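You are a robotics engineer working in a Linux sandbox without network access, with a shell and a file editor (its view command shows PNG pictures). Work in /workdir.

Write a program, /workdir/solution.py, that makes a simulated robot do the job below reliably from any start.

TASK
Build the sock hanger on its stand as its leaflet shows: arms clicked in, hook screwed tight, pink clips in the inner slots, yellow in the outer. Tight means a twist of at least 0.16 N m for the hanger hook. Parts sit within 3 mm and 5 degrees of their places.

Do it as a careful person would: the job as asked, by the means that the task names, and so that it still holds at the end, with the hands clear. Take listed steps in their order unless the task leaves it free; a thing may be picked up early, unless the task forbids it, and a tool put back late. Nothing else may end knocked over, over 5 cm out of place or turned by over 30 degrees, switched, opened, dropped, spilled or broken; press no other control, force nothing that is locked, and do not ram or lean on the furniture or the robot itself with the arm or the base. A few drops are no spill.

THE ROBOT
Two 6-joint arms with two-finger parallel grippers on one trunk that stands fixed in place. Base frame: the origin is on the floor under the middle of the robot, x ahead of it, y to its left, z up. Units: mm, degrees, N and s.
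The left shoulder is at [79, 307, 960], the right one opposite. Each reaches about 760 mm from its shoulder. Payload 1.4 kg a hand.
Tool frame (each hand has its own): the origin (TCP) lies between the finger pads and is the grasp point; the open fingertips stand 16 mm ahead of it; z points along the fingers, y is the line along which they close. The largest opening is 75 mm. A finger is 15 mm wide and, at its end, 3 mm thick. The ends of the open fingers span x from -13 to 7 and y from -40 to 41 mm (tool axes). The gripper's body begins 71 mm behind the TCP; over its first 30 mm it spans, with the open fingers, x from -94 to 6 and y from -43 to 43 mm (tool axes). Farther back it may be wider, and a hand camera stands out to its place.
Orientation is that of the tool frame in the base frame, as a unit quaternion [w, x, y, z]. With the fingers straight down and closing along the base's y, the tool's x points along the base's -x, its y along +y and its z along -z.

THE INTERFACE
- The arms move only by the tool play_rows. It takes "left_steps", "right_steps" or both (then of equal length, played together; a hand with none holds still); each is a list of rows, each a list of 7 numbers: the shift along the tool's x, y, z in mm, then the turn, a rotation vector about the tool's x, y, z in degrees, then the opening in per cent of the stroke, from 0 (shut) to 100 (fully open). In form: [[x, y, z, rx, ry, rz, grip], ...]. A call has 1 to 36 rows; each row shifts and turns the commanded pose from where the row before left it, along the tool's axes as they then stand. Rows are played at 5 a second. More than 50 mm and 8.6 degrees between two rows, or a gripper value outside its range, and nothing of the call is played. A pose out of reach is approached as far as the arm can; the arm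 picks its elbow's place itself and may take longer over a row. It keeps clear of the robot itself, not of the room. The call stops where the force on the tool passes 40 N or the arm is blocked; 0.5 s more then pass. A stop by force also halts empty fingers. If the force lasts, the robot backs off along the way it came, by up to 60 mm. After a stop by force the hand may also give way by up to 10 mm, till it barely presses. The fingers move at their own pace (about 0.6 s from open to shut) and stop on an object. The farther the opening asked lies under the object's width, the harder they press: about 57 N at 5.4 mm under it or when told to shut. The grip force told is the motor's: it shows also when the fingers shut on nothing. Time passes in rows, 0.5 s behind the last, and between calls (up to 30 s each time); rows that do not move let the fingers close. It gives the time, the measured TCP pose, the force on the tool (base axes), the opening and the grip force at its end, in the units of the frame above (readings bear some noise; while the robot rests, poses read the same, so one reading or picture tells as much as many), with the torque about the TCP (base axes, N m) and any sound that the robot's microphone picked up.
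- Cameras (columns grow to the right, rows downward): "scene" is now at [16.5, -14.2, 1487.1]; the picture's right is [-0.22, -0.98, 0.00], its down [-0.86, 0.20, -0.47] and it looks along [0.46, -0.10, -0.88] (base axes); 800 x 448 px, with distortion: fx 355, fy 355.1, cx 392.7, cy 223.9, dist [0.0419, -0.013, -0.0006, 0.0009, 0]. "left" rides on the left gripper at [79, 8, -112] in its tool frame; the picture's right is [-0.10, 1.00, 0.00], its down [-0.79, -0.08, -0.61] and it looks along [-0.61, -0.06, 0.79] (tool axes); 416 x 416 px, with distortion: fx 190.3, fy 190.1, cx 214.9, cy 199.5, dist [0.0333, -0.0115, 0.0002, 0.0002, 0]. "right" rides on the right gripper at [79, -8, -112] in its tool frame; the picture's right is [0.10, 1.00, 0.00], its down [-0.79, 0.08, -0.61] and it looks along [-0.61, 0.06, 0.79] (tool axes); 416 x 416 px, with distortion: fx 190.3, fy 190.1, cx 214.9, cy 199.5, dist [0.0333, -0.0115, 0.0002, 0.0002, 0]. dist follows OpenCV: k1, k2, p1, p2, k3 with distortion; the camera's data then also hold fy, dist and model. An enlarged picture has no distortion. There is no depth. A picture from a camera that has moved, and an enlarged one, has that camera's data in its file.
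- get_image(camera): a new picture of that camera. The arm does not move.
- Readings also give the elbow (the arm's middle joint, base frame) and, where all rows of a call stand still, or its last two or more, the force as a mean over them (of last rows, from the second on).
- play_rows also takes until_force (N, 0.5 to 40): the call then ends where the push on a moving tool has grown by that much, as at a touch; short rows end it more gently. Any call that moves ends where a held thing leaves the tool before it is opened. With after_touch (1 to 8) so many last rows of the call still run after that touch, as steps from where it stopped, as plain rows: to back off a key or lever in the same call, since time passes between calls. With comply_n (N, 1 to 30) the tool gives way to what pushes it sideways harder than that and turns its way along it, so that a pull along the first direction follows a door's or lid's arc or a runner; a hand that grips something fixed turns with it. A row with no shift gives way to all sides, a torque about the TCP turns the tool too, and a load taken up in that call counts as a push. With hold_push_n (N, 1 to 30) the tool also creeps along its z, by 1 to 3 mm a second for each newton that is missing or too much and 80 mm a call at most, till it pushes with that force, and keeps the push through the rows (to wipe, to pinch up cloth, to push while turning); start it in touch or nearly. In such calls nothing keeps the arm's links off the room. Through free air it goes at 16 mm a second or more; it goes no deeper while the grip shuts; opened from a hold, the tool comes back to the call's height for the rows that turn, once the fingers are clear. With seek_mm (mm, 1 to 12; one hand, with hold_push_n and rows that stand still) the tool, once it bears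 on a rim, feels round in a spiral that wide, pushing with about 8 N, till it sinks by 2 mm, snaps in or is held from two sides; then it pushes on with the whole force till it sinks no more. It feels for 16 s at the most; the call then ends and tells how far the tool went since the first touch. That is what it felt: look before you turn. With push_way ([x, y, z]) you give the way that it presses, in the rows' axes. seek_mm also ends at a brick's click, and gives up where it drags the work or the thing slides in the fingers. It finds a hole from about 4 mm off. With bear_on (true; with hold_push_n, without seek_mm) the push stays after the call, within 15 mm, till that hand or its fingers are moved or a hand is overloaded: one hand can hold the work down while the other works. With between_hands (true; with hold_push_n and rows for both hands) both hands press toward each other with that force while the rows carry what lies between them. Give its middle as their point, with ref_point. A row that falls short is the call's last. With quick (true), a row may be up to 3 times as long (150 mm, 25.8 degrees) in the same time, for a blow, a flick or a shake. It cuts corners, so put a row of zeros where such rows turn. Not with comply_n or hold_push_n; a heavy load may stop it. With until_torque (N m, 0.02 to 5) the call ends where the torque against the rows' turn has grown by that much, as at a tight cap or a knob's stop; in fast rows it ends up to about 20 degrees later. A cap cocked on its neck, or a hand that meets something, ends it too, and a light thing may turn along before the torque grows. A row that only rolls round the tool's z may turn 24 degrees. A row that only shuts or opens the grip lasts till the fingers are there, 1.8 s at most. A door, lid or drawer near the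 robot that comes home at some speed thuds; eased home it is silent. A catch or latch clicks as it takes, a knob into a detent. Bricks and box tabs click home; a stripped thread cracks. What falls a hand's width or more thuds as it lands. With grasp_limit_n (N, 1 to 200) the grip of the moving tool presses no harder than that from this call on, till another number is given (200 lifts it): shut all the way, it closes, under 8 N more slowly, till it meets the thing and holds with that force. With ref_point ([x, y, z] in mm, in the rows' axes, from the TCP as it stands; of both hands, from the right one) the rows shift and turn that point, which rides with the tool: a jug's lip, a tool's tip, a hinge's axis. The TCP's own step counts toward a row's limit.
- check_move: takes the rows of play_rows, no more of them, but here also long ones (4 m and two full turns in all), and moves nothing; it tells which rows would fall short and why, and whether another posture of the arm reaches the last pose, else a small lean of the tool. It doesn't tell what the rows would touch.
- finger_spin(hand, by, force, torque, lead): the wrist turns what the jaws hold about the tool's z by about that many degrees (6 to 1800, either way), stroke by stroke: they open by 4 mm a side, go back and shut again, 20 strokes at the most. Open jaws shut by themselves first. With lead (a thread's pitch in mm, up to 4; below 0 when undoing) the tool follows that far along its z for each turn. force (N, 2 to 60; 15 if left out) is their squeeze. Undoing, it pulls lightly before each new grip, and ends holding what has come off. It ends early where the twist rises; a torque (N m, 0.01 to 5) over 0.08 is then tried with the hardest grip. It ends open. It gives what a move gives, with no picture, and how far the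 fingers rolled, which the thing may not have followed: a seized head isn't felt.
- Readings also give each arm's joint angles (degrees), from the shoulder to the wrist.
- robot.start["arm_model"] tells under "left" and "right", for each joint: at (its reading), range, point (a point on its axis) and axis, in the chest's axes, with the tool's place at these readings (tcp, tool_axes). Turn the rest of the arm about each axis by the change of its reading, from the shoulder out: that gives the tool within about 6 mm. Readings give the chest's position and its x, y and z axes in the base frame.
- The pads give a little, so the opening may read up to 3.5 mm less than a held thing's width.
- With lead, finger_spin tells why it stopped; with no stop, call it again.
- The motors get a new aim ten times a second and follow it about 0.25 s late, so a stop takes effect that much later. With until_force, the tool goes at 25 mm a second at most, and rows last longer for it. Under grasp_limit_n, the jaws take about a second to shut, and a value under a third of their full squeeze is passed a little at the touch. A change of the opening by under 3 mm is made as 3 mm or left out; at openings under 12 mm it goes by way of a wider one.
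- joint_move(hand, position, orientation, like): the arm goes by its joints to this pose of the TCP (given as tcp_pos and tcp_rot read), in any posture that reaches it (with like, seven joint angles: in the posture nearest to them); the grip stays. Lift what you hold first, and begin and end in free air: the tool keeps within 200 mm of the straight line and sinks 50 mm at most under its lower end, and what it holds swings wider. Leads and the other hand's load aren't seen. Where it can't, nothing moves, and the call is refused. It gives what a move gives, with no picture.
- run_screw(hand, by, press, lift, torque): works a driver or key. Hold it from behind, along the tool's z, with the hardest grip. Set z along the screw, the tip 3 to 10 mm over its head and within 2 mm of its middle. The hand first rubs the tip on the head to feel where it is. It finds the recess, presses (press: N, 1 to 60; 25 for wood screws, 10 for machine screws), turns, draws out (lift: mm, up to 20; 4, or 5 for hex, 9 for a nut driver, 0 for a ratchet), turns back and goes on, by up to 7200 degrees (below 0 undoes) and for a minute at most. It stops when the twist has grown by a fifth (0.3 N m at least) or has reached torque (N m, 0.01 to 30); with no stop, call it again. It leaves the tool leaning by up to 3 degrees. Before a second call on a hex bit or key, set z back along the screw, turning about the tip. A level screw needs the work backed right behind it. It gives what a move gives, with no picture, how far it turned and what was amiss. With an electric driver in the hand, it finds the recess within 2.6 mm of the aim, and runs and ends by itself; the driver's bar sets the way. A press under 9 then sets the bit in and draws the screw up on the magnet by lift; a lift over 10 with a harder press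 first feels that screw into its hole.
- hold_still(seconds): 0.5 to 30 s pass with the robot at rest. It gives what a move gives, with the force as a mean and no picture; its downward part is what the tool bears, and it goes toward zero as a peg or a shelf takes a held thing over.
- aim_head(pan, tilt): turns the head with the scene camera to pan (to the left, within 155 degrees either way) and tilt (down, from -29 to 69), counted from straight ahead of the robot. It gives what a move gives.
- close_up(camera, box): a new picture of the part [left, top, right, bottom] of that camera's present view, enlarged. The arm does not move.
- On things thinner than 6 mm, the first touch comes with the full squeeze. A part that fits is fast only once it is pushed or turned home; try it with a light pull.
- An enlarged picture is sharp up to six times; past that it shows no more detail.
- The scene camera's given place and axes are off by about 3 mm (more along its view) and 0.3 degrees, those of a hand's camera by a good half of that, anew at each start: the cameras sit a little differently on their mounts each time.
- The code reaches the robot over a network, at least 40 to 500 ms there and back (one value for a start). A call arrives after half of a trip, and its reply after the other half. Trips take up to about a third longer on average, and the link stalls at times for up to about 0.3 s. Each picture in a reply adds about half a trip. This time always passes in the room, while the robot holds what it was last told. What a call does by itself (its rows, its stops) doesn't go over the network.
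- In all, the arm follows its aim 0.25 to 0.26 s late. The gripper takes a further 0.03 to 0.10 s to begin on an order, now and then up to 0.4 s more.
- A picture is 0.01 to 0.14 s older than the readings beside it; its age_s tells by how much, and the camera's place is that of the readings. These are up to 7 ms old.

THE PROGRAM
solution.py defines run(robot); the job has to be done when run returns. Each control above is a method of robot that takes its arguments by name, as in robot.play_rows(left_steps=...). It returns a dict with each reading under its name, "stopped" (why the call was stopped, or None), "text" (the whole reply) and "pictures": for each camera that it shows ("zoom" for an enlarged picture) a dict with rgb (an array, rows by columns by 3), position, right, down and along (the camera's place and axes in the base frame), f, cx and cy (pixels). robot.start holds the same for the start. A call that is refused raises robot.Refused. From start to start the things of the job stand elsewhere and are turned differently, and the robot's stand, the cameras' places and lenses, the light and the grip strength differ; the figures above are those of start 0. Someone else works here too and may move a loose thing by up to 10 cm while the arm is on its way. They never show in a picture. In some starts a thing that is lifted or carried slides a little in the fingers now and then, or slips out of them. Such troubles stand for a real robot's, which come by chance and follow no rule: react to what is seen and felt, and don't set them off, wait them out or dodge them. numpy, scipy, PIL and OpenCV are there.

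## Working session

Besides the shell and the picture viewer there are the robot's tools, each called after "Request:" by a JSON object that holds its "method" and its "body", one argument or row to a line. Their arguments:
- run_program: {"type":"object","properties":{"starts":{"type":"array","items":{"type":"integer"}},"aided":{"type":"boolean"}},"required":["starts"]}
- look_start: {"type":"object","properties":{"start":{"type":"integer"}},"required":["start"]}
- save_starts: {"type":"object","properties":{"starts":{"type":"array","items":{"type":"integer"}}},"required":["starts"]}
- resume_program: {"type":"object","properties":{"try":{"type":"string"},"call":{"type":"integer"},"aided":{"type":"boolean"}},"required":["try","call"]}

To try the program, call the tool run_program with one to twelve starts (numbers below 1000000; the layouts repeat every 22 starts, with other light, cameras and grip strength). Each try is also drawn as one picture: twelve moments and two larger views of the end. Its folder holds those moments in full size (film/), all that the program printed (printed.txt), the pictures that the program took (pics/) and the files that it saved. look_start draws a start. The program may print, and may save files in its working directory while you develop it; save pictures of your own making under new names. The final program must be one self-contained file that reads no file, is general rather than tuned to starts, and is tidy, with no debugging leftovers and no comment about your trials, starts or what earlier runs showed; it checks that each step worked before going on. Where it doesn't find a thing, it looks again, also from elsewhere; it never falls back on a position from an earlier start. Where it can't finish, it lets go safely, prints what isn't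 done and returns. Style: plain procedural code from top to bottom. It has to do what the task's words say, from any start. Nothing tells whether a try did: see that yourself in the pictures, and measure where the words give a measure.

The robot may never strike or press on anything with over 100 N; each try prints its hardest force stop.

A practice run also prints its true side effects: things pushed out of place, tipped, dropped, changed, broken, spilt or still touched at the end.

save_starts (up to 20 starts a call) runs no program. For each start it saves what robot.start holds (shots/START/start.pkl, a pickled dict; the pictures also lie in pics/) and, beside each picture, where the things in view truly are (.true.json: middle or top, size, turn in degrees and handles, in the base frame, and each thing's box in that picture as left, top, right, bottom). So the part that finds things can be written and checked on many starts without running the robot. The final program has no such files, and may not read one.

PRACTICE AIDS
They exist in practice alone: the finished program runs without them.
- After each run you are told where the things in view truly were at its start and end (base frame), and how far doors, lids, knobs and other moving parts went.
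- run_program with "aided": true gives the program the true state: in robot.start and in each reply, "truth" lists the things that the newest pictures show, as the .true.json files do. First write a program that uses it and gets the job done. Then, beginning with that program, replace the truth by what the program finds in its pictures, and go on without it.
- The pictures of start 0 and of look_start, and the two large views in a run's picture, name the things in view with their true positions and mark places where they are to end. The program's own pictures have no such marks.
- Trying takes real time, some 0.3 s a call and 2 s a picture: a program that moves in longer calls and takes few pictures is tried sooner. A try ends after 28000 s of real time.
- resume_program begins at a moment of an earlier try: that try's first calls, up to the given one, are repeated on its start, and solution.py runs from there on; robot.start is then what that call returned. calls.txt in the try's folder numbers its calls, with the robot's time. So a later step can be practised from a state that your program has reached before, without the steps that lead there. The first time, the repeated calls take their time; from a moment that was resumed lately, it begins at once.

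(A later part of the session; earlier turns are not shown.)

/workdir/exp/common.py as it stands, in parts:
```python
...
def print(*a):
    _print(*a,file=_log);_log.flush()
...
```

Request:
{"method": "run_program", "body": {
  "starts": [49,54,55,56,58,62,63,64,41,42]
}}

```text
start 49: the program ran to its end; ended at 421 s after 225 calls; force stops 0; side effects: none; picture: runs/052_start49/film.png
truly, at the start (base frame, mm): hanger arm middle [381.0, 169.0, 738.0], turned -81.0 degrees; pink hanger clip middle [411.0, -183.0, 769.0], turned -101.0 degrees; yellow hanger clip middle [403.0, -226.0, 769.0], turned -101.0 degrees; hanger arm middle [461.0, 17.0, 726.0], turned -165.0 degrees; pink hanger clip middle [446.0, -235.0, 769.0], turned -101.0 degrees; yellow hanger clip middle [454.0, -191.0, 769.0], turned -101.0 degrees; hanger arm middle [444.0, 319.0, 726.0], turned 166.0 degrees; pink hanger clip middle [497.0, -200.0, 769.0], turned -101.0 degrees; yellow hanger clip middle [489.0, -243.0, 769.0], turned -101.0 degrees; hanger arm middle [524.0, 191.0, 738.0], turned -81.0 degrees; pink hanger clip middle [532.0, -251.0, 769.0], turned -101.0 degrees; yellow hanger clip middle [541.0, -208.0, 769.0], turned -101.0 degrees; hanger arm middle [571.0, 199.0, 738.0], turned -81.0 degrees; pink hanger clip middle [584.0, -217.0, 769.0], turned -101.0 degrees; yellow hanger clip middle [575.0, -260.0, 769.0], turned -101.0 degrees; hanger arm middle [619.0, 206.0, 738.0], turned -81.0 degrees
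truly, at the end (base frame, mm): hanger arm middle [494.0, 122.0, 741.0], turned 36.0 degrees; pink hanger clip middle [411.0, -183.0, 769.0], turned -101.0 degrees; yellow hanger clip middle [403.0, -226.0, 769.0], turned -101.0 degrees; hanger arm middle [367.0, 59.0, 726.0], turned 100.0 degrees; pink hanger clip middle [446.0, -235.0, 769.0], turned -101.0 degrees; yellow hanger clip middle [454.0, -191.0, 769.0], turned -101.0 degrees; hanger arm middle [444.0, 319.0, 726.0], turned 166.0 degrees; pink hanger clip middle [497.0, -200.0, 769.0], turned -101.0 degrees; yellow hanger clip middle [489.0, -243.0, 769.0], turned -101.0 degrees; hanger arm middle [525.0, 190.0, 738.0], turned -80.0 degrees; pink hanger clip middle [532.0, -251.0, 769.0], turned -101.0 degrees; yellow hanger clip middle [541.0, -208.0, 769.0], turned -101.0 degrees; hanger arm middle [536.0, 255.0, 726.0], turned -3.0 degrees; pink hanger clip middle [584.0, -217.0, 769.0], turned -101.0 degrees; yellow hanger clip middle [575.0, -260.0, 769.0], turned -101.0 degrees; hanger arm middle [422.0, -41.0, 726.0], turned -120.0 degrees
['Not done: 6 arm part(s) not in place, 1 hook']
calls 225 real 750 built 0

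start 54: the program ran to its end; ended at 601 s after 316 calls; force stops 0; side effects: none; picture: runs/052_start54/film.png
truly, at the start (base frame, mm): hanger arm middle [447.0, 164.0, 738.0], turned -125.0 degrees; pink hanger clip middle [421.0, -89.0, 769.0], turned -160.0 degrees; yellow hanger clip middle [380.0, -105.0, 769.0], turned -160.0 degrees; hanger arm middle [486.0, 136.0, 738.0], turned -125.0 degrees; pink hanger clip middle [395.0, -146.0, 769.0], turned -160.0 degrees; yellow hanger clip middle [437.0, -131.0, 769.0], turned -160.0 degrees; hanger arm middle [526.0, 109.0, 738.0], turned -125.0 degrees; pink hanger clip middle [452.0, -172.0, 769.0], turned -160.0 degrees; yellow hanger clip middle [411.0, -187.0, 769.0], turned -160.0 degrees; hanger arm middle [565.0, 82.0, 738.0], turned -125.0 degrees; pink hanger clip middle [426.0, -228.0, 769.0], turned -160.0 degrees; yellow hanger clip middle [467.0, -213.0, 769.0], turned -160.0 degrees; hanger arm middle [605.0, 55.0, 738.0], turned -125.0 degrees; pink hanger clip middle [483.0, -254.0, 769.0], turned -160.0 degrees; yellow hanger clip middle [441.0, -270.0, 769.0], turned -160.0 degrees; hanger arm middle [644.0, 27.0, 738.0], turned -125.0 degrees
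truly, at the end (base frame, mm): hanger arm middle [449.0, 162.0, 738.0], turned -124.0 degrees; pink hanger clip middle [367.0, -94.0, 769.0], turned 175.0 degrees; yellow hanger clip middle [323.0, -90.0, 769.0], turned 175.0 degrees; hanger arm middle [488.0, 135.0, 738.0], turned -124.0 degrees; pink hanger clip middle [319.0, -134.0, 769.0], turned 175.0 degrees; yellow hanger clip middle [362.0, -138.0, 769.0], turned 173.0 degrees; hanger arm middle [528.0, 108.0, 738.0], turned -125.0 degrees; pink hanger clip middle [357.0, -182.0, 769.0], turned 175.0 degrees; yellow hanger clip middle [313.0, -178.0, 769.0], turned 174.0 degrees; hanger arm middle [666.0, 201.0, 730.0], turned -130.0 degrees; pink hanger clip middle [309.0, -222.0, 769.0], turned 175.0 degrees; yellow hanger clip middle [353.0, -226.0, 769.0], turned 175.0 degrees; hanger arm middle [576.0, 259.0, 726.0], turned 100.0 degrees; pink hanger clip middle [349.0, -270.0, 769.0], turned 176.0 degrees; yellow hanger clip middle [306.0, -266.0, 769.0], turned 176.0 degrees; hanger arm middle [538.0, -197.0, 810.0], turned -75.0 degrees
['Not done: 5 arm part(s) not in place, 1 hook']
calls 316 real 1069 built 1

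start 55: the program ran to its end; ended at 482 s after 239 calls; force stops 0; side effects: none; picture: runs/052_start55/film.png
truly, at the start (base frame, mm): hanger arm middle [346.0, 235.0, 738.0], turned -100.0 degrees; pink hanger clip middle [455.0, -251.0, 769.0], turned -81.0 degrees; yellow hanger clip middle [461.0, -294.0, 769.0], turned -81.0 degrees; hanger arm middle [393.0, 227.0, 738.0], turned -100.0 degrees; pink hanger clip middle [505.0, -287.0, 769.0], turned -81.0 degrees; yellow hanger clip middle [498.0, -244.0, 769.0], turned -81.0 degrees; hanger arm middle [403.0, 61.0, 726.0], turned 14.0 degrees; pink hanger clip middle [542.0, -237.0, 769.0], turned -81.0 degrees; yellow hanger clip middle [548.0, -281.0, 769.0], turned -81.0 degrees; hanger arm middle [488.0, 210.0, 738.0], turned -100.0 degrees; pink hanger clip middle [592.0, -274.0, 769.0], turned -81.0 degrees; yellow hanger clip middle [585.0, -230.0, 769.0], turned -81.0 degrees; hanger arm middle [535.0, 202.0, 738.0], turned -100.0 degrees; pink hanger clip middle [629.0, -224.0, 769.0], turned -81.0 degrees; yellow hanger clip middle [635.0, -267.0, 769.0], turned -81.0 degrees; hanger arm middle [582.0, 194.0, 738.0], turned -100.0 degrees
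truly, at the end (base frame, mm): hanger arm middle [379.0, -232.0, 726.0], turned -60.0 degrees; pink hanger clip middle [455.0, -251.0, 769.0], turned -81.0 degrees; yellow hanger clip middle [461.0, -294.0, 769.0], turned -81.0 degrees; hanger arm middle [604.0, 55.0, 810.0], turned 92.0 degrees; pink hanger clip middle [505.0, -287.0, 769.0], turned -81.0 degrees; yellow hanger clip middle [498.0, -244.0, 769.0], turned -81.0 degrees; hanger arm middle [403.0, 61.0, 726.0], turned 14.0 degrees; pink hanger clip middle [542.0, -237.0, 769.0], turned -81.0 degrees; yellow hanger clip middle [548.0, -281.0, 769.0], turned -81.0 degrees; hanger arm middle [488.0, 210.0, 738.0], turned -100.0 degrees; pink hanger clip middle [592.0, -274.0, 769.0], turned -81.0 degrees; yellow hanger clip middle [585.0, -230.0, 769.0], turned -81.0 degrees; hanger arm middle [535.0, 202.0, 738.0], turned -100.0 degrees; pink hanger clip middle [629.0, -224.0, 769.0], turned -81.0 degrees; yellow hanger clip middle [635.0, -267.0, 769.0], turned -81.0 degrees; hanger arm middle [410.0, -42.0, 726.0], turned -120.0 degrees
['Setback: a part slipped out of the left hand', 'part sits so in the fingers that the hand c', 'Not done: 5 arm part(s) not in place, 1 hook']
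calls 239 real 759 built 1

start 56: the program ran to its end; ended at 680 s after 375 calls; force stops 0; side effects: none; picture: runs/052_start56/film.png
truly, at the start (base frame, mm): hanger arm middle [479.0, 199.0, 738.0], turned -151.0 degrees; pink hanger clip middle [321.0, -64.0, 769.0], turned -140.0 degrees; yellow hanger clip middle [287.0, -92.0, 769.0], turned -140.0 degrees; hanger arm middle [593.0, 243.0, 726.0], turned -68.0 degrees; pink hanger clip middle [316.0, -126.0, 769.0], turned -140.0 degrees; yellow hanger clip middle [349.0, -98.0, 769.0], turned -140.0 degrees; hanger arm middle [525.0, 115.0, 738.0], turned -151.0 degrees; pink hanger clip middle [378.0, -131.0, 769.0], turned -140.0 degrees; yellow hanger clip middle [344.0, -160.0, 769.0], turned -140.0 degrees; hanger arm middle [548.0, 72.0, 738.0], turned -151.0 degrees; pink hanger clip middle [372.0, -193.0, 769.0], turned -140.0 degrees; yellow hanger clip middle [406.0, -165.0, 769.0], turned -140.0 degrees; hanger arm middle [571.0, 30.0, 738.0], turned -151.0 degrees; pink hanger clip middle [434.0, -199.0, 769.0], turned -140.0 degrees; yellow hanger clip middle [401.0, -227.0, 769.0], turned -140.0 degrees; hanger arm middle [593.0, -12.0, 738.0], turned -151.0 degrees
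truly, at the end (base frame, mm): hanger arm middle [474.0, 197.0, 738.0], turned -152.0 degrees; pink hanger clip middle [287.0, -93.0, 769.0], turned -140.0 degrees; yellow hanger clip middle [253.0, -122.0, 769.0], turned -140.0 degrees; hanger arm middle [593.0, 200.0, 726.0], turned -25.0 degrees; pink hanger clip middle [281.0, -155.0, 769.0], turned -140.0 degrees; yellow hanger clip middle [315.0, -127.0, 769.0], turned -140.0 degrees; hanger arm middle [397.0, 100.0, 726.0], turned 20.0 degrees; pink hanger clip middle [343.0, -161.0, 769.0], turned -140.0 degrees; yellow hanger clip middle [309.0, -190.0, 769.0], turned -140.0 degrees; hanger arm middle [318.0, 20.0, 726.0], turned 100.0 degrees; pink hanger clip middle [338.0, -223.0, 769.0], turned -139.0 degrees; yellow hanger clip middle [372.0, -194.0, 769.0], turned -139.0 degrees; hanger arm middle [571.0, 30.0, 738.0], turned -151.0 degrees; pink hanger clip middle [401.0, -227.0, 769.0], turned -140.0 degrees; yellow hanger clip middle [367.0, -256.0, 769.0], turned -139.0 degrees; hanger arm middle [493.0, -360.0, 726.0], turned 180.0 degrees
['Not done: 6 arm part(s) not in place, 1 hook']
calls 375 real 1078 built 0

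start 58: the program ran to its end; ended at 574 s after 335 calls; force stops 0; side effects: none; picture: runs/052_start58/film.png
truly, at the start (base frame, mm): hanger arm middle [255.0, 166.0, 738.0], turned -107.0 degrees; pink hanger clip middle [286.0, -201.0, 769.0], turned -106.0 degrees; yellow hanger clip middle [273.0, -244.0, 769.0], turned -106.0 degrees; hanger arm middle [306.0, -31.0, 726.0], turned -69.0 degrees; pink hanger clip middle [316.0, -256.0, 769.0], turned -106.0 degrees; yellow hanger clip middle [328.0, -214.0, 769.0], turned -106.0 degrees; hanger arm middle [347.0, 139.0, 738.0], turned -107.0 degrees; pink hanger clip middle [370.0, -226.0, 769.0], turned -106.0 degrees; yellow hanger clip middle [358.0, -268.0, 769.0], turned -106.0 degrees; hanger arm middle [360.0, 262.0, 726.0], turned 173.0 degrees; pink hanger clip middle [400.0, -280.0, 769.0], turned -106.0 degrees; yellow hanger clip middle [412.0, -238.0, 769.0], turned -106.0 degrees; hanger arm middle [439.0, 111.0, 738.0], turned -107.0 degrees; pink hanger clip middle [455.0, -250.0, 769.0], turned -106.0 degrees; yellow hanger clip middle [442.0, -293.0, 769.0], turned -106.0 degrees; hanger arm middle [485.0, 97.0, 738.0], turned -107.0 degrees
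truly, at the end (base frame, mm): hanger arm middle [562.0, -296.0, 726.0], turned 80.0 degrees; pink hanger clip middle [286.0, -201.0, 769.0], turned -106.0 degrees; yellow hanger clip middle [273.0, -244.0, 769.0], turned -106.0 degrees; hanger arm middle [306.0, -31.0, 726.0], turned -69.0 degrees; pink hanger clip middle [316.0, -256.0, 769.0], turned -106.0 degrees; yellow hanger clip middle [328.0, -214.0, 769.0], turned -106.0 degrees; hanger arm middle [347.0, 139.0, 738.0], turned -107.0 degrees; pink hanger clip middle [370.0, -226.0, 769.0], turned -106.0 degrees; yellow hanger clip middle [358.0, -268.0, 769.0], turned -106.0 degrees; hanger arm middle [360.0, 262.0, 726.0], turned 173.0 degrees; pink hanger clip middle [400.0, -280.0, 769.0], turned -106.0 degrees; yellow hanger clip middle [412.0, -238.0, 769.0], turned -106.0 degrees; hanger arm middle [258.0, -117.0, 726.0], turned -120.0 degrees; pink hanger clip middle [455.0, -250.0, 769.0], turned -106.0 degrees; yellow hanger clip middle [442.0, -293.0, 769.0], turned -106.0 degrees; hanger arm middle [571.0, -34.0, 810.0], turned 30.0 degrees
['Not done: 5 arm part(s) not in place, 1 hook']
calls 335 real 869 built 1

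start 62: the program ran to its end; ended at 969 s after 568 calls; force stops 0; side effects: none; picture: runs/052_start62/film.png
truly, at the start (base frame, mm): hanger arm middle [338.0, 192.0, 738.0], turned -95.0 degrees; pink hanger clip middle [354.0, -254.0, 769.0], turned -78.0 degrees; yellow hanger clip middle [363.0, -297.0, 769.0], turned -78.0 degrees; hanger arm middle [386.0, 188.0, 738.0], turned -95.0 degrees; pink hanger clip middle [406.0, -288.0, 769.0], turned -78.0 degrees; yellow hanger clip middle [397.0, -245.0, 769.0], turned -78.0 degrees; hanger arm middle [442.0, 9.0, 726.0], turned -161.0 degrees; pink hanger clip middle [440.0, -236.0, 769.0], turned -78.0 degrees; yellow hanger clip middle [449.0, -279.0, 769.0], turned -78.0 degrees; hanger arm middle [482.0, 179.0, 738.0], turned -95.0 degrees; pink hanger clip middle [492.0, -269.0, 769.0], turned -78.0 degrees; yellow hanger clip middle [483.0, -226.0, 769.0], turned -78.0 degrees; hanger arm middle [529.0, 174.0, 738.0], turned -95.0 degrees; pink hanger clip middle [526.0, -217.0, 769.0], turned -78.0 degrees; yellow hanger clip middle [535.0, -260.0, 769.0], turned -78.0 degrees; hanger arm middle [577.0, 170.0, 738.0], turned -95.0 degrees
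truly, at the end (base frame, mm): hanger arm middle [338.0, 192.0, 738.0], turned -95.0 degrees; pink hanger clip middle [357.0, -257.0, 769.0], turned -83.0 degrees; yellow hanger clip middle [362.0, -300.0, 769.0], turned -83.0 degrees; pink hanger clip middle [406.0, -295.0, 769.0], turned -83.0 degrees; yellow hanger clip middle [400.0, -251.0, 769.0], turned -83.0 degrees; hanger arm middle [348.0, 42.0, 726.0], turned 34.0 degrees; pink hanger clip middle [444.0, -246.0, 769.0], turned -83.0 degrees; yellow hanger clip middle [449.0, -290.0, 769.0], turned -83.0 degrees; hanger arm middle [482.0, 179.0, 738.0], turned -95.0 degrees; pink hanger clip middle [493.0, -285.0, 769.0], turned -83.0 degrees; yellow hanger clip middle [488.0, -241.0, 769.0], turned -83.0 degrees; hanger arm middle [529.0, 174.0, 738.0], turned -95.0 degrees; pink hanger clip middle [532.0, -235.0, 769.0], turned -83.0 degrees; yellow hanger clip middle [537.0, -279.0, 769.0], turned -83.0 degrees; hanger arm middle [577.0, 170.0, 738.0], turned -95.0 degrees; pink hanger clip middle [581.0, -274.0, 769.0], turned -83.0 degrees
['Not done: 6 arm part(s) not in place, 1 hook']
calls 568 real 1343 built 0

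start 63: the program ran to its end; ended at 863 s after 468 calls; force stops 0; side effects: none; picture: runs/052_start63/film.png
truly, at the start (base frame, mm): hanger arm middle [413.0, -25.0, 726.0], turned -3.0 degrees; pink hanger clip middle [363.0, -308.0, 769.0], turned -92.0 degrees; yellow hanger clip middle [361.0, -352.0, 769.0], turned -92.0 degrees; hanger arm middle [350.0, 161.0, 738.0], turned -96.0 degrees; pink hanger clip middle [405.0, -354.0, 769.0], turned -92.0 degrees; yellow hanger clip middle [407.0, -310.0, 769.0], turned -92.0 degrees; hanger arm middle [398.0, 156.0, 738.0], turned -96.0 degrees; pink hanger clip middle [451.0, -311.0, 769.0], turned -92.0 degrees; yellow hanger clip middle [449.0, -355.0, 769.0], turned -92.0 degrees; hanger arm middle [445.0, 151.0, 738.0], turned -96.0 degrees; pink hanger clip middle [493.0, -357.0, 769.0], turned -92.0 degrees; yellow hanger clip middle [495.0, -313.0, 769.0], turned -92.0 degrees; hanger arm middle [493.0, 146.0, 738.0], turned -96.0 degrees; pink hanger clip middle [539.0, -314.0, 769.0], turned -92.0 degrees; yellow hanger clip middle [537.0, -358.0, 769.0], turned -92.0 degrees; hanger arm middle [541.0, 141.0, 738.0], turned -96.0 degrees
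truly, at the end (base frame, mm): hanger arm middle [555.0, -45.0, 810.0], turned 91.0 degrees; pink hanger clip middle [363.0, -308.0, 769.0], turned -92.0 degrees; yellow hanger clip middle [361.0, -352.0, 769.0], turned -92.0 degrees; hanger arm middle [317.0, -198.0, 726.0], turned 140.0 degrees; pink hanger clip middle [405.0, -354.0, 769.0], turned -92.0 degrees; yellow hanger clip middle [407.0, -310.0, 769.0], turned -92.0 degrees; hanger arm middle [439.0, 20.0, 726.0], turned -20.0 degrees; pink hanger clip middle [451.0, -311.0, 769.0], turned -92.0 degrees; yellow hanger clip middle [449.0, -355.0, 769.0], turned -92.0 degrees; hanger arm middle [445.0, 151.0, 738.0], turned -96.0 degrees; pink hanger clip middle [493.0, -357.0, 769.0], turned -92.0 degrees; yellow hanger clip middle [495.0, -313.0, 769.0], turned -92.0 degrees; hanger arm middle [358.0, -97.0, 726.0], turned 120.0 degrees; pink hanger clip middle [539.0, -314.0, 769.0], turned -92.0 degrees; yellow hanger clip middle [537.0, -358.0, 769.0], turned -92.0 degrees; hanger arm middle [541.0, 141.0, 738.0], turned -96.0 degrees
['Not done: 5 arm part(s) not in place, 1 hook']
calls 468 real 1211 built 1

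start 64: the program ran to its end; ended at 544 s after 279 calls; force stops 0; side effects: none; picture: runs/052_start64/film.png
truly, at the start (base frame, mm): hanger arm middle [289.0, 165.0, 738.0], turned -86.0 degrees; pink hanger clip middle [427.0, -204.0, 769.0], turned -61.0 degrees; yellow hanger clip middle [448.0, -243.0, 769.0], turned -61.0 degrees; hanger arm middle [337.0, 168.0, 738.0], turned -86.0 degrees; pink hanger clip middle [487.0, -221.0, 769.0], turned -61.0 degrees; yellow hanger clip middle [466.0, -183.0, 769.0], turned -61.0 degrees; hanger arm middle [385.0, 172.0, 738.0], turned -86.0 degrees; pink hanger clip middle [504.0, -162.0, 769.0], turned -61.0 degrees; yellow hanger clip middle [525.0, -200.0, 769.0], turned -61.0 degrees; hanger arm middle [433.0, 175.0, 738.0], turned -86.0 degrees; pink hanger clip middle [564.0, -179.0, 769.0], turned -61.0 degrees; yellow hanger clip middle [543.0, -140.0, 769.0], turned -61.0 degrees; hanger arm middle [481.0, 178.0, 738.0], turned -86.0 degrees; pink hanger clip middle [581.0, -119.0, 769.0], turned -61.0 degrees; yellow hanger clip middle [603.0, -158.0, 769.0], turned -61.0 degrees; hanger arm middle [529.0, 182.0, 738.0], turned -86.0 degrees
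truly, at the end (base frame, mm): hanger arm middle [386.0, -155.0, 726.0], turned 23.0 degrees; pink hanger clip middle [440.0, -220.0, 769.0], turned -73.0 degrees; yellow hanger clip middle [453.0, -262.0, 769.0], turned -72.0 degrees; hanger arm middle [337.0, 168.0, 738.0], turned -86.0 degrees; pink hanger clip middle [495.0, -249.0, 769.0], turned -73.0 degrees; yellow hanger clip middle [482.0, -206.0, 769.0], turned -72.0 degrees; hanger arm middle [385.0, 172.0, 738.0], turned -86.0 degrees; pink hanger clip middle [524.0, -194.0, 769.0], turned -73.0 degrees; yellow hanger clip middle [538.0, -236.0, 769.0], turned -73.0 degrees; hanger arm middle [433.0, 175.0, 738.0], turned -86.0 degrees; pink hanger clip middle [580.0, -223.0, 769.0], turned -72.0 degrees; yellow hanger clip middle [566.0, -181.0, 769.0], turned -72.0 degrees; hanger arm middle [481.0, 178.0, 738.0], turned -86.0 degrees; pink hanger clip middle [608.0, -167.0, 769.0], turned -72.0 degrees; yellow hanger clip middle [622.0, -210.0, 769.0], turned -72.0 degrees; hanger arm middle [307.0, -146.0, 726.0], turned -91.0 degrees
['Setback: a part slipped out of the left hand', 'Setback: a part slipped out of the left hand', 'Not done: 6 arm part(s) not in place, 1 hook']
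calls 279 real 914 built 0

start 41: the program ran to its end; ended at 345 s after 214 calls; force stops 0; side effects: none; picture: runs/052_start41/film.png
truly, at the start (base frame, mm): hanger arm middle [413.0, -25.0, 726.0], turned -3.0 degrees; pink hanger clip middle [363.0, -308.0, 769.0], turned -92.0 degrees; yellow hanger clip middle [361.0, -352.0, 769.0], turned -92.0 degrees; hanger arm middle [350.0, 161.0, 738.0], turned -96.0 degrees; pink hanger clip middle [405.0, -354.0, 769.0], turned -92.0 degrees; yellow hanger clip middle [407.0, -310.0, 769.0], turned -92.0 degrees; hanger arm middle [398.0, 156.0, 738.0], turned -96.0 degrees; pink hanger clip middle [451.0, -311.0, 769.0], turned -92.0 degrees; yellow hanger clip middle [449.0, -355.0, 769.0], turned -92.0 degrees; hanger arm middle [445.0, 151.0, 738.0], turned -96.0 degrees; pink hanger clip middle [493.0, -357.0, 769.0], turned -92.0 degrees; yellow hanger clip middle [495.0, -313.0, 769.0], turned -92.0 degrees; hanger arm middle [493.0, 146.0, 738.0], turned -96.0 degrees; pink hanger clip middle [539.0, -314.0, 769.0], turned -92.0 degrees; yellow hanger clip middle [537.0, -358.0, 769.0], turned -92.0 degrees; hanger arm middle [541.0, 141.0, 738.0], turned -96.0 degrees
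truly, at the end (base frame, mm): hanger arm middle [557.0, -45.0, 810.0], turned 89.0 degrees; pink hanger clip middle [363.0, -308.0, 769.0], turned -92.0 degrees; yellow hanger clip middle [361.0, -352.0, 769.0], turned -92.0 degrees; hanger arm middle [350.0, 161.0, 738.0], turned -96.0 degrees; pink hanger clip middle [405.0, -354.0, 769.0], turned -92.0 degrees; yellow hanger clip middle [407.0, -310.0, 769.0], turned -92.0 degrees; hanger arm middle [398.0, 156.0, 738.0], turned -96.0 degrees; pink hanger clip middle [451.0, -311.0, 769.0], turned -92.0 degrees; yellow hanger clip middle [449.0, -355.0, 769.0], turned -92.0 degrees; hanger arm middle [412.0, 32.0, 726.0], turned 4.0 degrees; pink hanger clip middle [493.0, -357.0, 769.0], turned -92.0 degrees; yellow hanger clip middle [495.0, -313.0, 769.0], turned -92.0 degrees; hanger arm middle [348.0, -148.0, 726.0], turned 135.0 degrees; pink hanger clip middle [539.0, -314.0, 769.0], turned -92.0 degrees; yellow hanger clip middle [537.0, -358.0, 769.0], turned -92.0 degrees; hanger arm middle [541.0, 141.0, 738.0], turned -96.0 degrees
['Not done: 5 arm part(s) not in place, 1 hook']
calls 214 real 628 built 1

start 42: the program ran to its end; ended at 1970 s after 834 calls; force stops 0; side effects: sh arm2 on the floor; picture: runs/052_start42/film.png
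truly, at the start (base frame, mm): hanger arm middle [289.0, 165.0, 738.0], turned -86.0 degrees; pink hanger clip middle [427.0, -204.0, 769.0], turned -61.0 degrees; yellow hanger clip middle [448.0, -243.0, 769.0], turned -61.0 degrees; hanger arm middle [337.0, 168.0, 738.0], turned -86.0 degrees; pink hanger clip middle [487.0, -221.0, 769.0], turned -61.0 degrees; yellow hanger clip middle [466.0, -183.0, 769.0], turned -61.0 degrees; hanger arm middle [385.0, 172.0, 738.0], turned -86.0 degrees; pink hanger clip middle [504.0, -162.0, 769.0], turned -61.0 degrees; yellow hanger clip middle [525.0, -200.0, 769.0], turned -61.0 degrees; hanger arm middle [433.0, 175.0, 738.0], turned -86.0 degrees; pink hanger clip middle [564.0, -179.0, 769.0], turned -61.0 degrees; yellow hanger clip middle [543.0, -140.0, 769.0], turned -61.0 degrees; hanger arm middle [481.0, 178.0, 738.0], turned -86.0 degrees; pink hanger clip middle [581.0, -119.0, 769.0], turned -61.0 degrees; yellow hanger clip middle [603.0, -158.0, 769.0], turned -61.0 degrees; hanger arm middle [529.0, 182.0, 738.0], turned -86.0 degrees
truly, at the end (base frame, mm): hanger arm middle [375.0, 278.0, 726.0], turned 81.0 degrees; pink hanger clip middle [442.0, -231.0, 769.0], turned -69.0 degrees; yellow hanger clip middle [457.0, -272.0, 769.0], turned -69.0 degrees; hanger arm middle [336.0, 167.0, 738.0], turned -83.0 degrees; pink hanger clip middle [498.0, -256.0, 769.0], turned -69.0 degrees; yellow hanger clip middle [483.0, -215.0, 769.0], turned -69.0 degrees; pink hanger clip middle [524.0, -199.0, 769.0], turned -69.0 degrees; yellow hanger clip middle [540.0, -241.0, 769.0], turned -70.0 degrees; hanger arm middle [431.0, 179.0, 738.0], turned -83.0 degrees; pink hanger clip middle [581.0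, -225.0, 769.0], turned -69.0 degrees; yellow hanger clip middle [565.0, -184.0, 769.0], turned -69.0 degrees; hanger arm middle [479.0, 184.0, 738.0], turned -83.0 degrees; pink hanger clip middle [606.0, -167.0, 769.0], turned -69.0 degrees; yellow hanger clip middle [623.0, -209.0, 769.0], turned -69.0 degrees; hanger arm middle [360.0, 0.0, 726.0], turned 100.0 degrees; pink hanger clip middle [664.0, -193.0, 769.0], turned -69.0 degrees
['part sits so in the fingers that the hand c', 'Not done: 6 arm part(s) not in place, 1 hook']
calls 834 real 2895 built 0
```

```bash
cd /workdir; for d in runs/052_start*; do echo "== $d"; grep -E "^[0-9.]+ (fetch|rake|arm)|^Setback|^STANDING|^BROUGHT|^TOSS|^survey" $d/log.txt | python3 -c "
import sys,re
for l in sys.stdin:
    if l.startswith('survey'):
        o=[(a,b) for a,b in re.findall(r\"\('arm', \[(.*?)\], (\d+)\)\",l) if int(b)>10]
        print(' sv',o,end='')
    elif l.startswith(('STAND','BROUGHT')):print(' '+l.strip()[:5],end='')
    elif l.startswith('TOSS'):print('\nT',end='')
    else:
        l=re.sub(r' +',' ',l.strip());print('\n  '+(l[:100] if 'fetch' in l or 'rake' in l else l.split(' [')[0]+l.split(']')[1][:40] if ']' in l else l[:70]),end='')
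print()
"; done | cut -c1-170
```

```text
== runs/052_start41
 sv [] sv []
  56.4 arm table right -> pocket ('arm', 1) 3 90 15 [3.2 sv []
T sv [] sv []
T sv [] sv []
T sv []
== runs/052_start42
 sv [] sv [] sv [] sv []
  141.5 arm table left -> table None via -80 11 [12.0, 6. sv []
T sv [] sv []
T sv [('491.0, 317.0, 729.0', '179')]
  896.6 fetch arm [491. 317. 729.] 179 left -> [380. 300. 856.] 90 [21. -0. 0.] [ 0. -0.67] [-0. -0.74 sv [('379.0, 302.0, 856.0', '90')] STAND
  1144.3 arm table left -> pocket ('arm', 5) -30 55 [6.1, 
  Setback: the part sits so in the fingers that the hand cannot bring it sv []
T sv [('504.0, 203.0, 749.0', '168')]
  1692.3 fetch arm [504. 203. 749.] 168 left -> [380. 300. 856.] 90 [21. 0. 2.] [-0. -0.81] [-0. -0.69 sv []
== runs/052_start49
 sv [] sv [] sv [] sv []
  147.1 arm table left -> table None via 2 -80 31 [16.0,  sv []
  218.9 fetch arm [604. 285. 737.] 0 left -> [457. 25. 733.] 6 [40. -0. 6.] [ 0.26 -0.94] [ 0.25 -0.96 sv [] sv []
T sv [] sv []
T sv []
== runs/052_start54
 sv [] sv [] sv [] sv [] sv [] sv []
  222.2 arm table left -> table None via -60 51 [8.8, 0.1 sv []
  303.4 fetch arm [651. 114. 738.] 1 left -> [593. 186. 733.] 6 [100. -0. 6.] [ 0.26 -0.97] [ 0.25 -0. sv []
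  374.0 fetch arm [693. 86. 738.] 0 left -> [287. -74. 733.] 6 [40. -1. 7.] [-0.26 -0.65] [-0.22 -0.59 sv [] sv [] sv [] sv []
T sv [('717.0, 259.0, 730.0', '179')] STAND
  524.8 arm table right -> pocket ('arm', 4) -75 10 [2.8, BROUG
== runs/052_start55
 sv [] sv []
  67.1 arm table left -> pocket ('arm', 1) 9 -90 46 [6.2 sv []
T sv [('415.0, -60.0, 729.0', '179')]
  251.5 fetch arm [415. -60. 729.] 179 left -> [420. 140. 856.] 90 [21. -0. 1.] [ 0. -0.81] [ 0. -0.59
  Setback: a part slipped out of the left hand sv [('445.0, 115.0, 855.0', '90')]
  314.1 fetch arm [608. 276. 733.] 5 left -> [457. 25. 733.] 6 [21. -0. 6.] [ 0.26 -0.97] [ 0.25 -0.97 sv [('445.0, 115.0, 855.0', '90')] STAND
  370.9 arm table left -> pocket ('arm', 5) -28 55 [0.0, 
  Setback: the part sits so in the fingers that the hand cannot bring it sv []
T sv []
== runs/052_start56
 sv [] sv [] sv [] sv []
  133.5 arm table left -> table None via -80 46 [8.1, 0.2 sv []
  196.6 fetch arm [663. 25. 738.] 1 right -> [470. 34. 733.] 6 [100. 0. 6.] [ 0. -0.91] [ 0.01 -0.87] sv []
  262.8 fetch hook [734. 62. 717.] 1 left -> [380. 0. 720.] 0 [ 0. 1. 74.] [-0.5 -0.43] [-0.51 -0.42] sv [] sv []
T sv [('479.0, -399.0, 730.0', '179')]
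  388.4 fetch arm [ 479. -399. 730.] 179 right -> [420. 120. 856.] 90 [21. -0. 3.] [-0. -0.98] [ 0. -0 sv []
  447.6 fetch arm [465. 36. 734.] 6 right -> [ 575. -360. 733.] 6 [100. 0. 6.] [-0. -0.91] [ 0. -0.92] sv [('316.0, 110.0, 728.0', '179')]
  503.1 fetch arm [316. 110. 728.] 179 right -> [420. 20. 856.] 90 [21. -0. 2.] [ 0. -0.98] [-0. -0.2] sv [('419.0, 20.0, 856.0', '90')] STAND
  565.4 arm table left -> table None via 4 20 29 [2.1, 0. BROUG sv []
T sv []
== runs/052_start58
 sv [] sv [] sv []
  90.2 arm table left -> table None via -40 21 [10.1, 0. sv []
T sv [('537.0, 325.0, 729.0', '179')]
  207.9 fetch arm [537. 325. 729.] 179 left -> [420. 200. 856.] 90 [40. -0. 1.] [ 0. -0.91] [ 0. -0.41 sv [('420.0, 197.0, 857.0', '90')] STAND
  269.8 arm table right -> pocket ('arm', 0) 30 15 [3.6,  BROUG sv [('420.0, 197.0, 857.0', '90')] sv [('420.0, 197.0, 857.0', '90')] STAND
  335.9 arm table right -> table None via -100 24 [0.0, 0 BROUG sv []
T sv [('600.0, 180.0, 732.0', '90')]
  460.6 fetch arm [600. 180. 732.] 90 left -> [500. 240. 856.] 90 [56. 3. 4.] [-0. -0.67] [ 0.34 -0.7  sv [('499.0, 242.0, 857.0', '90')] STAND
  516.7 arm table left -> table None via 1 60 24 [0.0, 0. BROUG
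== runs/052_start62
 sv [] sv [] sv [] sv []
  179.4 arm table left -> table None via 2 -140 21 [16.1, sv []
T sv [] sv []
T sv [] sv [] sv []
== runs/052_start63
 sv [] sv []
  60.8 arm table right -> pocket ('arm', 1) 3 90 15 [3.2 sv []
T sv [] sv []
T sv []
  363.3 fetch arm [296. -66. 733.] 6 right -> [ 377. -248. 733.] 6 [100. 0. 6.] [ 0. -0.98] [ 0.01 -0. sv [('382.0, -29.0, 728.0', '179')]
  422.2 fetch arm [382. -29. 728.] 179 left -> [380. 0. 856.] 90 [21. -0. 0.] [-0. -0.81] [-0. -0.58] sv [('379.0, 0.0, 856.0', '90')] STAND
  483.6 arm table right -> table None via -60 24 [0.0, 10 BROUG sv []
T sv [('535.0, 56.0, 729.0', '179')]
  603.5 rake arm [535. 56. 729.] left [10. 24. 4.] 15 [-0.34 -0.86] [76.21 44. 0. ] sv [('625.0, 89.0, 729.0', '179')]
  648.3 rake arm [625. 89. 729.] left [ 23. -29. 4.] -15 [-0.34 -0.76] [-185.46 -49.69 0. ] sv [('527.0, 25.0, 728.0', '179')]
  698.2 rake arm [527. 25. 728.] left [ 8. 12. 2.] 0 [-0.34 -0.63] [58.89 34. 0. ] sv [('594.0, 83.0, 727.0', '179')]
  740.4 fetch arm [594. 83. 727.] 179 left -> [400. -40. 856.] 90 [21. -0. -1.] [-0. -0.81] [ 0. -0.58 sv [('400.0, -40.0, 856.0', '90')] STAND
  802.6 arm table right -> table None via 160 29 [0.0, 4. BROUG
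== runs/052_start64
 sv [] sv [] sv []
  103.9 arm table left -> table None via -60 11 [12.5, 6.
  Setback: a part slipped out of the left hand sv []
T sv [('308.0, -89.0, 730.0', '179')]
  237.3 fetch arm [308. -89. 730.] 179 left -> [360. -60. 856.] 90 [21. -0. 1.] [ 0. -0.67] [-0. -0.75
  Setback: a part slipped out of the left hand sv []
T sv [('575.0, 221.0, 728.0', '180')]
  355.4 fetch arm [575. 221. 728.] 180 left -> [ 380. -140. 856.] 90 [40. -0. 1.] [-0. -0.81] [-0.34 - sv [('381.0, -140.0, 855.0', '91')] STAND
  418.8 arm table right -> table None via -40 24 [12.5, 8 BROUG sv []
T sv []
```

```bash
cd /workdir; grep -n -A22 "^1144.3" runs/052_start42/log.txt | cut -c1-170; grep -A30 "^1692.3" runs/052_start42/log.txt | grep -v lying | cut -c1-170; grep -A14 "^370.9" runs/052_start55/log.txt | cut -c1-170
```

```text
252:1144.3 arm table [379. 302. 856.] left -> pocket ('arm', 5)   -30 55 [6.1, 1.1, 0.0, 0.0, 2.0, 6.1]
253-   way 7 [848, 906, 900, 897, 898, 900, 903, 906, 888] 1.0
254-   fit 16 find l 0.69 118 [-0.77 -0.72 -0.35 -0.1   0.35  0.05]
255-   fit 17 find l 0.75 119 [ 0.46 -0.59 -1.85 -0.    0.03  0.03]
256-   fit 18 in_hand l 0.88 72 [ 0.37  0.45  1.73  0.69  1.78 -0.27]
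257-   held arm 0.88 72 [ 0.37  0.45  1.73  0.69  1.78 -0.27]
258-   way 113 [879, 895, 893, 878, 861, 884, 894] 23.0
259-   fit 19 in_hand l 0.8 66 [-0.01  0.1  -0.28  0.21  0.72  0.04]
260-   held arm 0.8 66 [-0.01  0.1  -0.28  0.21  0.72  0.04]
261-   fit 20 see_hub l 0.92 584 [-0.47 -0.86 -0.34  0.09  0.11  0.04]
262-   fit 21 see_hub l 0.94 561 [-1.4  -1.29 -0.09  0.02  0.12 -0.12]
263-Setback: the part sits so in the fingers that the hand cannot bring it to its place
264-   way 54 [839, 881, 881, 820] 1002.0
265-   way 16 [786, 866, 905, 903, 901, 901, 902, 903, 906, 986] 2.0
266-   leaflet 0.96 720 [-94.62   4.65  -6.35   0.     0.    -0.6 ]
267-   lying scene block [462 131] 0.47 0.82 [ 554. -214.  719.] [-0.01 -0.01  1.  ]
268-   lying scene arm [505 235] 0.49 0.87 [ 309. -146.  733.] [-0.09  0.    1.  ]
269-   lying scene arm [251 250] 0.47 0.91 [334. 245. 738.] [-0.01  0.01  1.  ]
270-   lying scene arm [396 235] 0.45 0.96 [370. -73. 738.] [-0.   -0.01  1.  ]
271-   lying scene arm [255 203] 0.42 0.89 [430. 252. 738.] [-0.01  0.01  1.  ]
272-   lying scene arm [257 181] 0.39 0.91 [479. 255. 738.] [-0.    0.01  1.  ]
273-   lying scene arm [425  16] 0.12 0.0
274-   lying scene hook [248 329] 0.45 0.28 [201. 210. 721.] [ 0.   -0.01  1.  ]
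1692.3 fetch arm [504. 203. 749.] 168 left -> [380. 300. 856.] 90 [21.  0.  2.] [-0.   -0.81] [-0.   -0.69]
   way 17 [848, 908, 908, 908, 907, 907, 906, 906, 907, 848] 2.0
   fit 25 find l 0.83 366 [ 1.12 -1.05 -0.37  0.49 -0.18  0.22]
   fit 26 find l 0.8 269 [ 2.59 -0.4   0.37  0.17  0.24 -0.24]
   fit 27 in_hand l 0.4 45 [ 0.04  0.44 -0.89  0.11 -0.24  0.37]
   way 100 [793, 804, 819, 816, 837, 859, 864, 868, 891, 893] 3.0
   fit 28 in_hand l 0.47 45 [ 0.18  0.43 -0.9   0.31 -0.24  0.36]
   play#751 release  l t 1754.5 [377.47 294.98 842.82]  F [ 0.4  0.6 -1.1] op 43.9  ['heard: thud']
   way 7 [878, 915, 909, 906, 909, 918, 998] 0.0
   leaflet 0.96 720 [-94.61   4.65  -6.35   0.     0.    -0.6 ]
   placed ('arm', 0) 0.3 454 0.0 [-1.73  2.24 -2.18  1.05 -0.02  1.61]
   placed ('arm', 1) 0.13 406 0.0 [ 0.17  4.09 -3.07 -0.87 -0.07 -0.28]
   placed ('arm', 2) 0.19 480 0.0 [-3.14  3.89  0.52 -1.07  0.28 -1.45]
   placed ('arm', 3) 0.21 510 0.0 [-0.64 -4.16 -1.2   0.86 -0.2   2.42]
   placed ('arm', 4) 0.18 472 0.0 [-1.77 -3.49 -3.2   1.06  1.31  0.09]
   placed ('arm', 5) 0.2 481 0.0 [-1.2  -3.3  -1.8   0.88 -2.53  2.33]
   way 10 [1011, 928, 920, 930, 932, 927, 916, 868] 1.0
   way 9 [849, 908, 909, 909, 909, 909, 908, 888] 1.0
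370.9 arm table [445. 115. 855.] left -> pocket ('arm', 5)   -28 55 [0.0, 6.3]
   way 8 [1011, 933, 918, 923, 925, 924, 920, 913] 1.0
   fit 18 find l 0.82 119 [0.28 1.31 2.32 0.59 0.34 0.1 ]
   fit 19 find l 0.8 119 [-0.08  0.18  0.37 -0.   -0.1  -0.06]
   fit 20 in_hand l 0.81 73 [ 0.32  0.44 -0.55  0.11 -0.09 -0.38]
   held arm 0.81 73 [ 0.32  0.44 -0.55  0.11 -0.09 -0.38]
   way 152 [877, 900, 876, 935, 935, 924, 896, 876] 23.0
   fit 21 in_hand l 0.81 72 [ 0.03  0.14  0.3   0.22  0.27 -0.27]
   held arm 0.81 72 [ 0.03  0.14  0.3   0.22  0.27 -0.27]
   fit 22 see_hub l 0.85 563 [ 0.98  0.95 -0.54  0.2  -0.08  0.23]
   fit 23 see_hub l 0.8 525 [ 2.05  1.17  0.06  0.11 -0.26  0.16]
Setback: the part sits so in the fingers that the hand cannot bring it to its place
   way 80 [840, 881, 881, 859, 779] 1002.0
   way 16 [786, 866, 906, 906, 906, 906, 905, 905, 906, 986] 2.0
   check ('arm', 1) 0.94 410 [ 1.58 -0.2   0.56 -0.86 -0.84  0.76]
```

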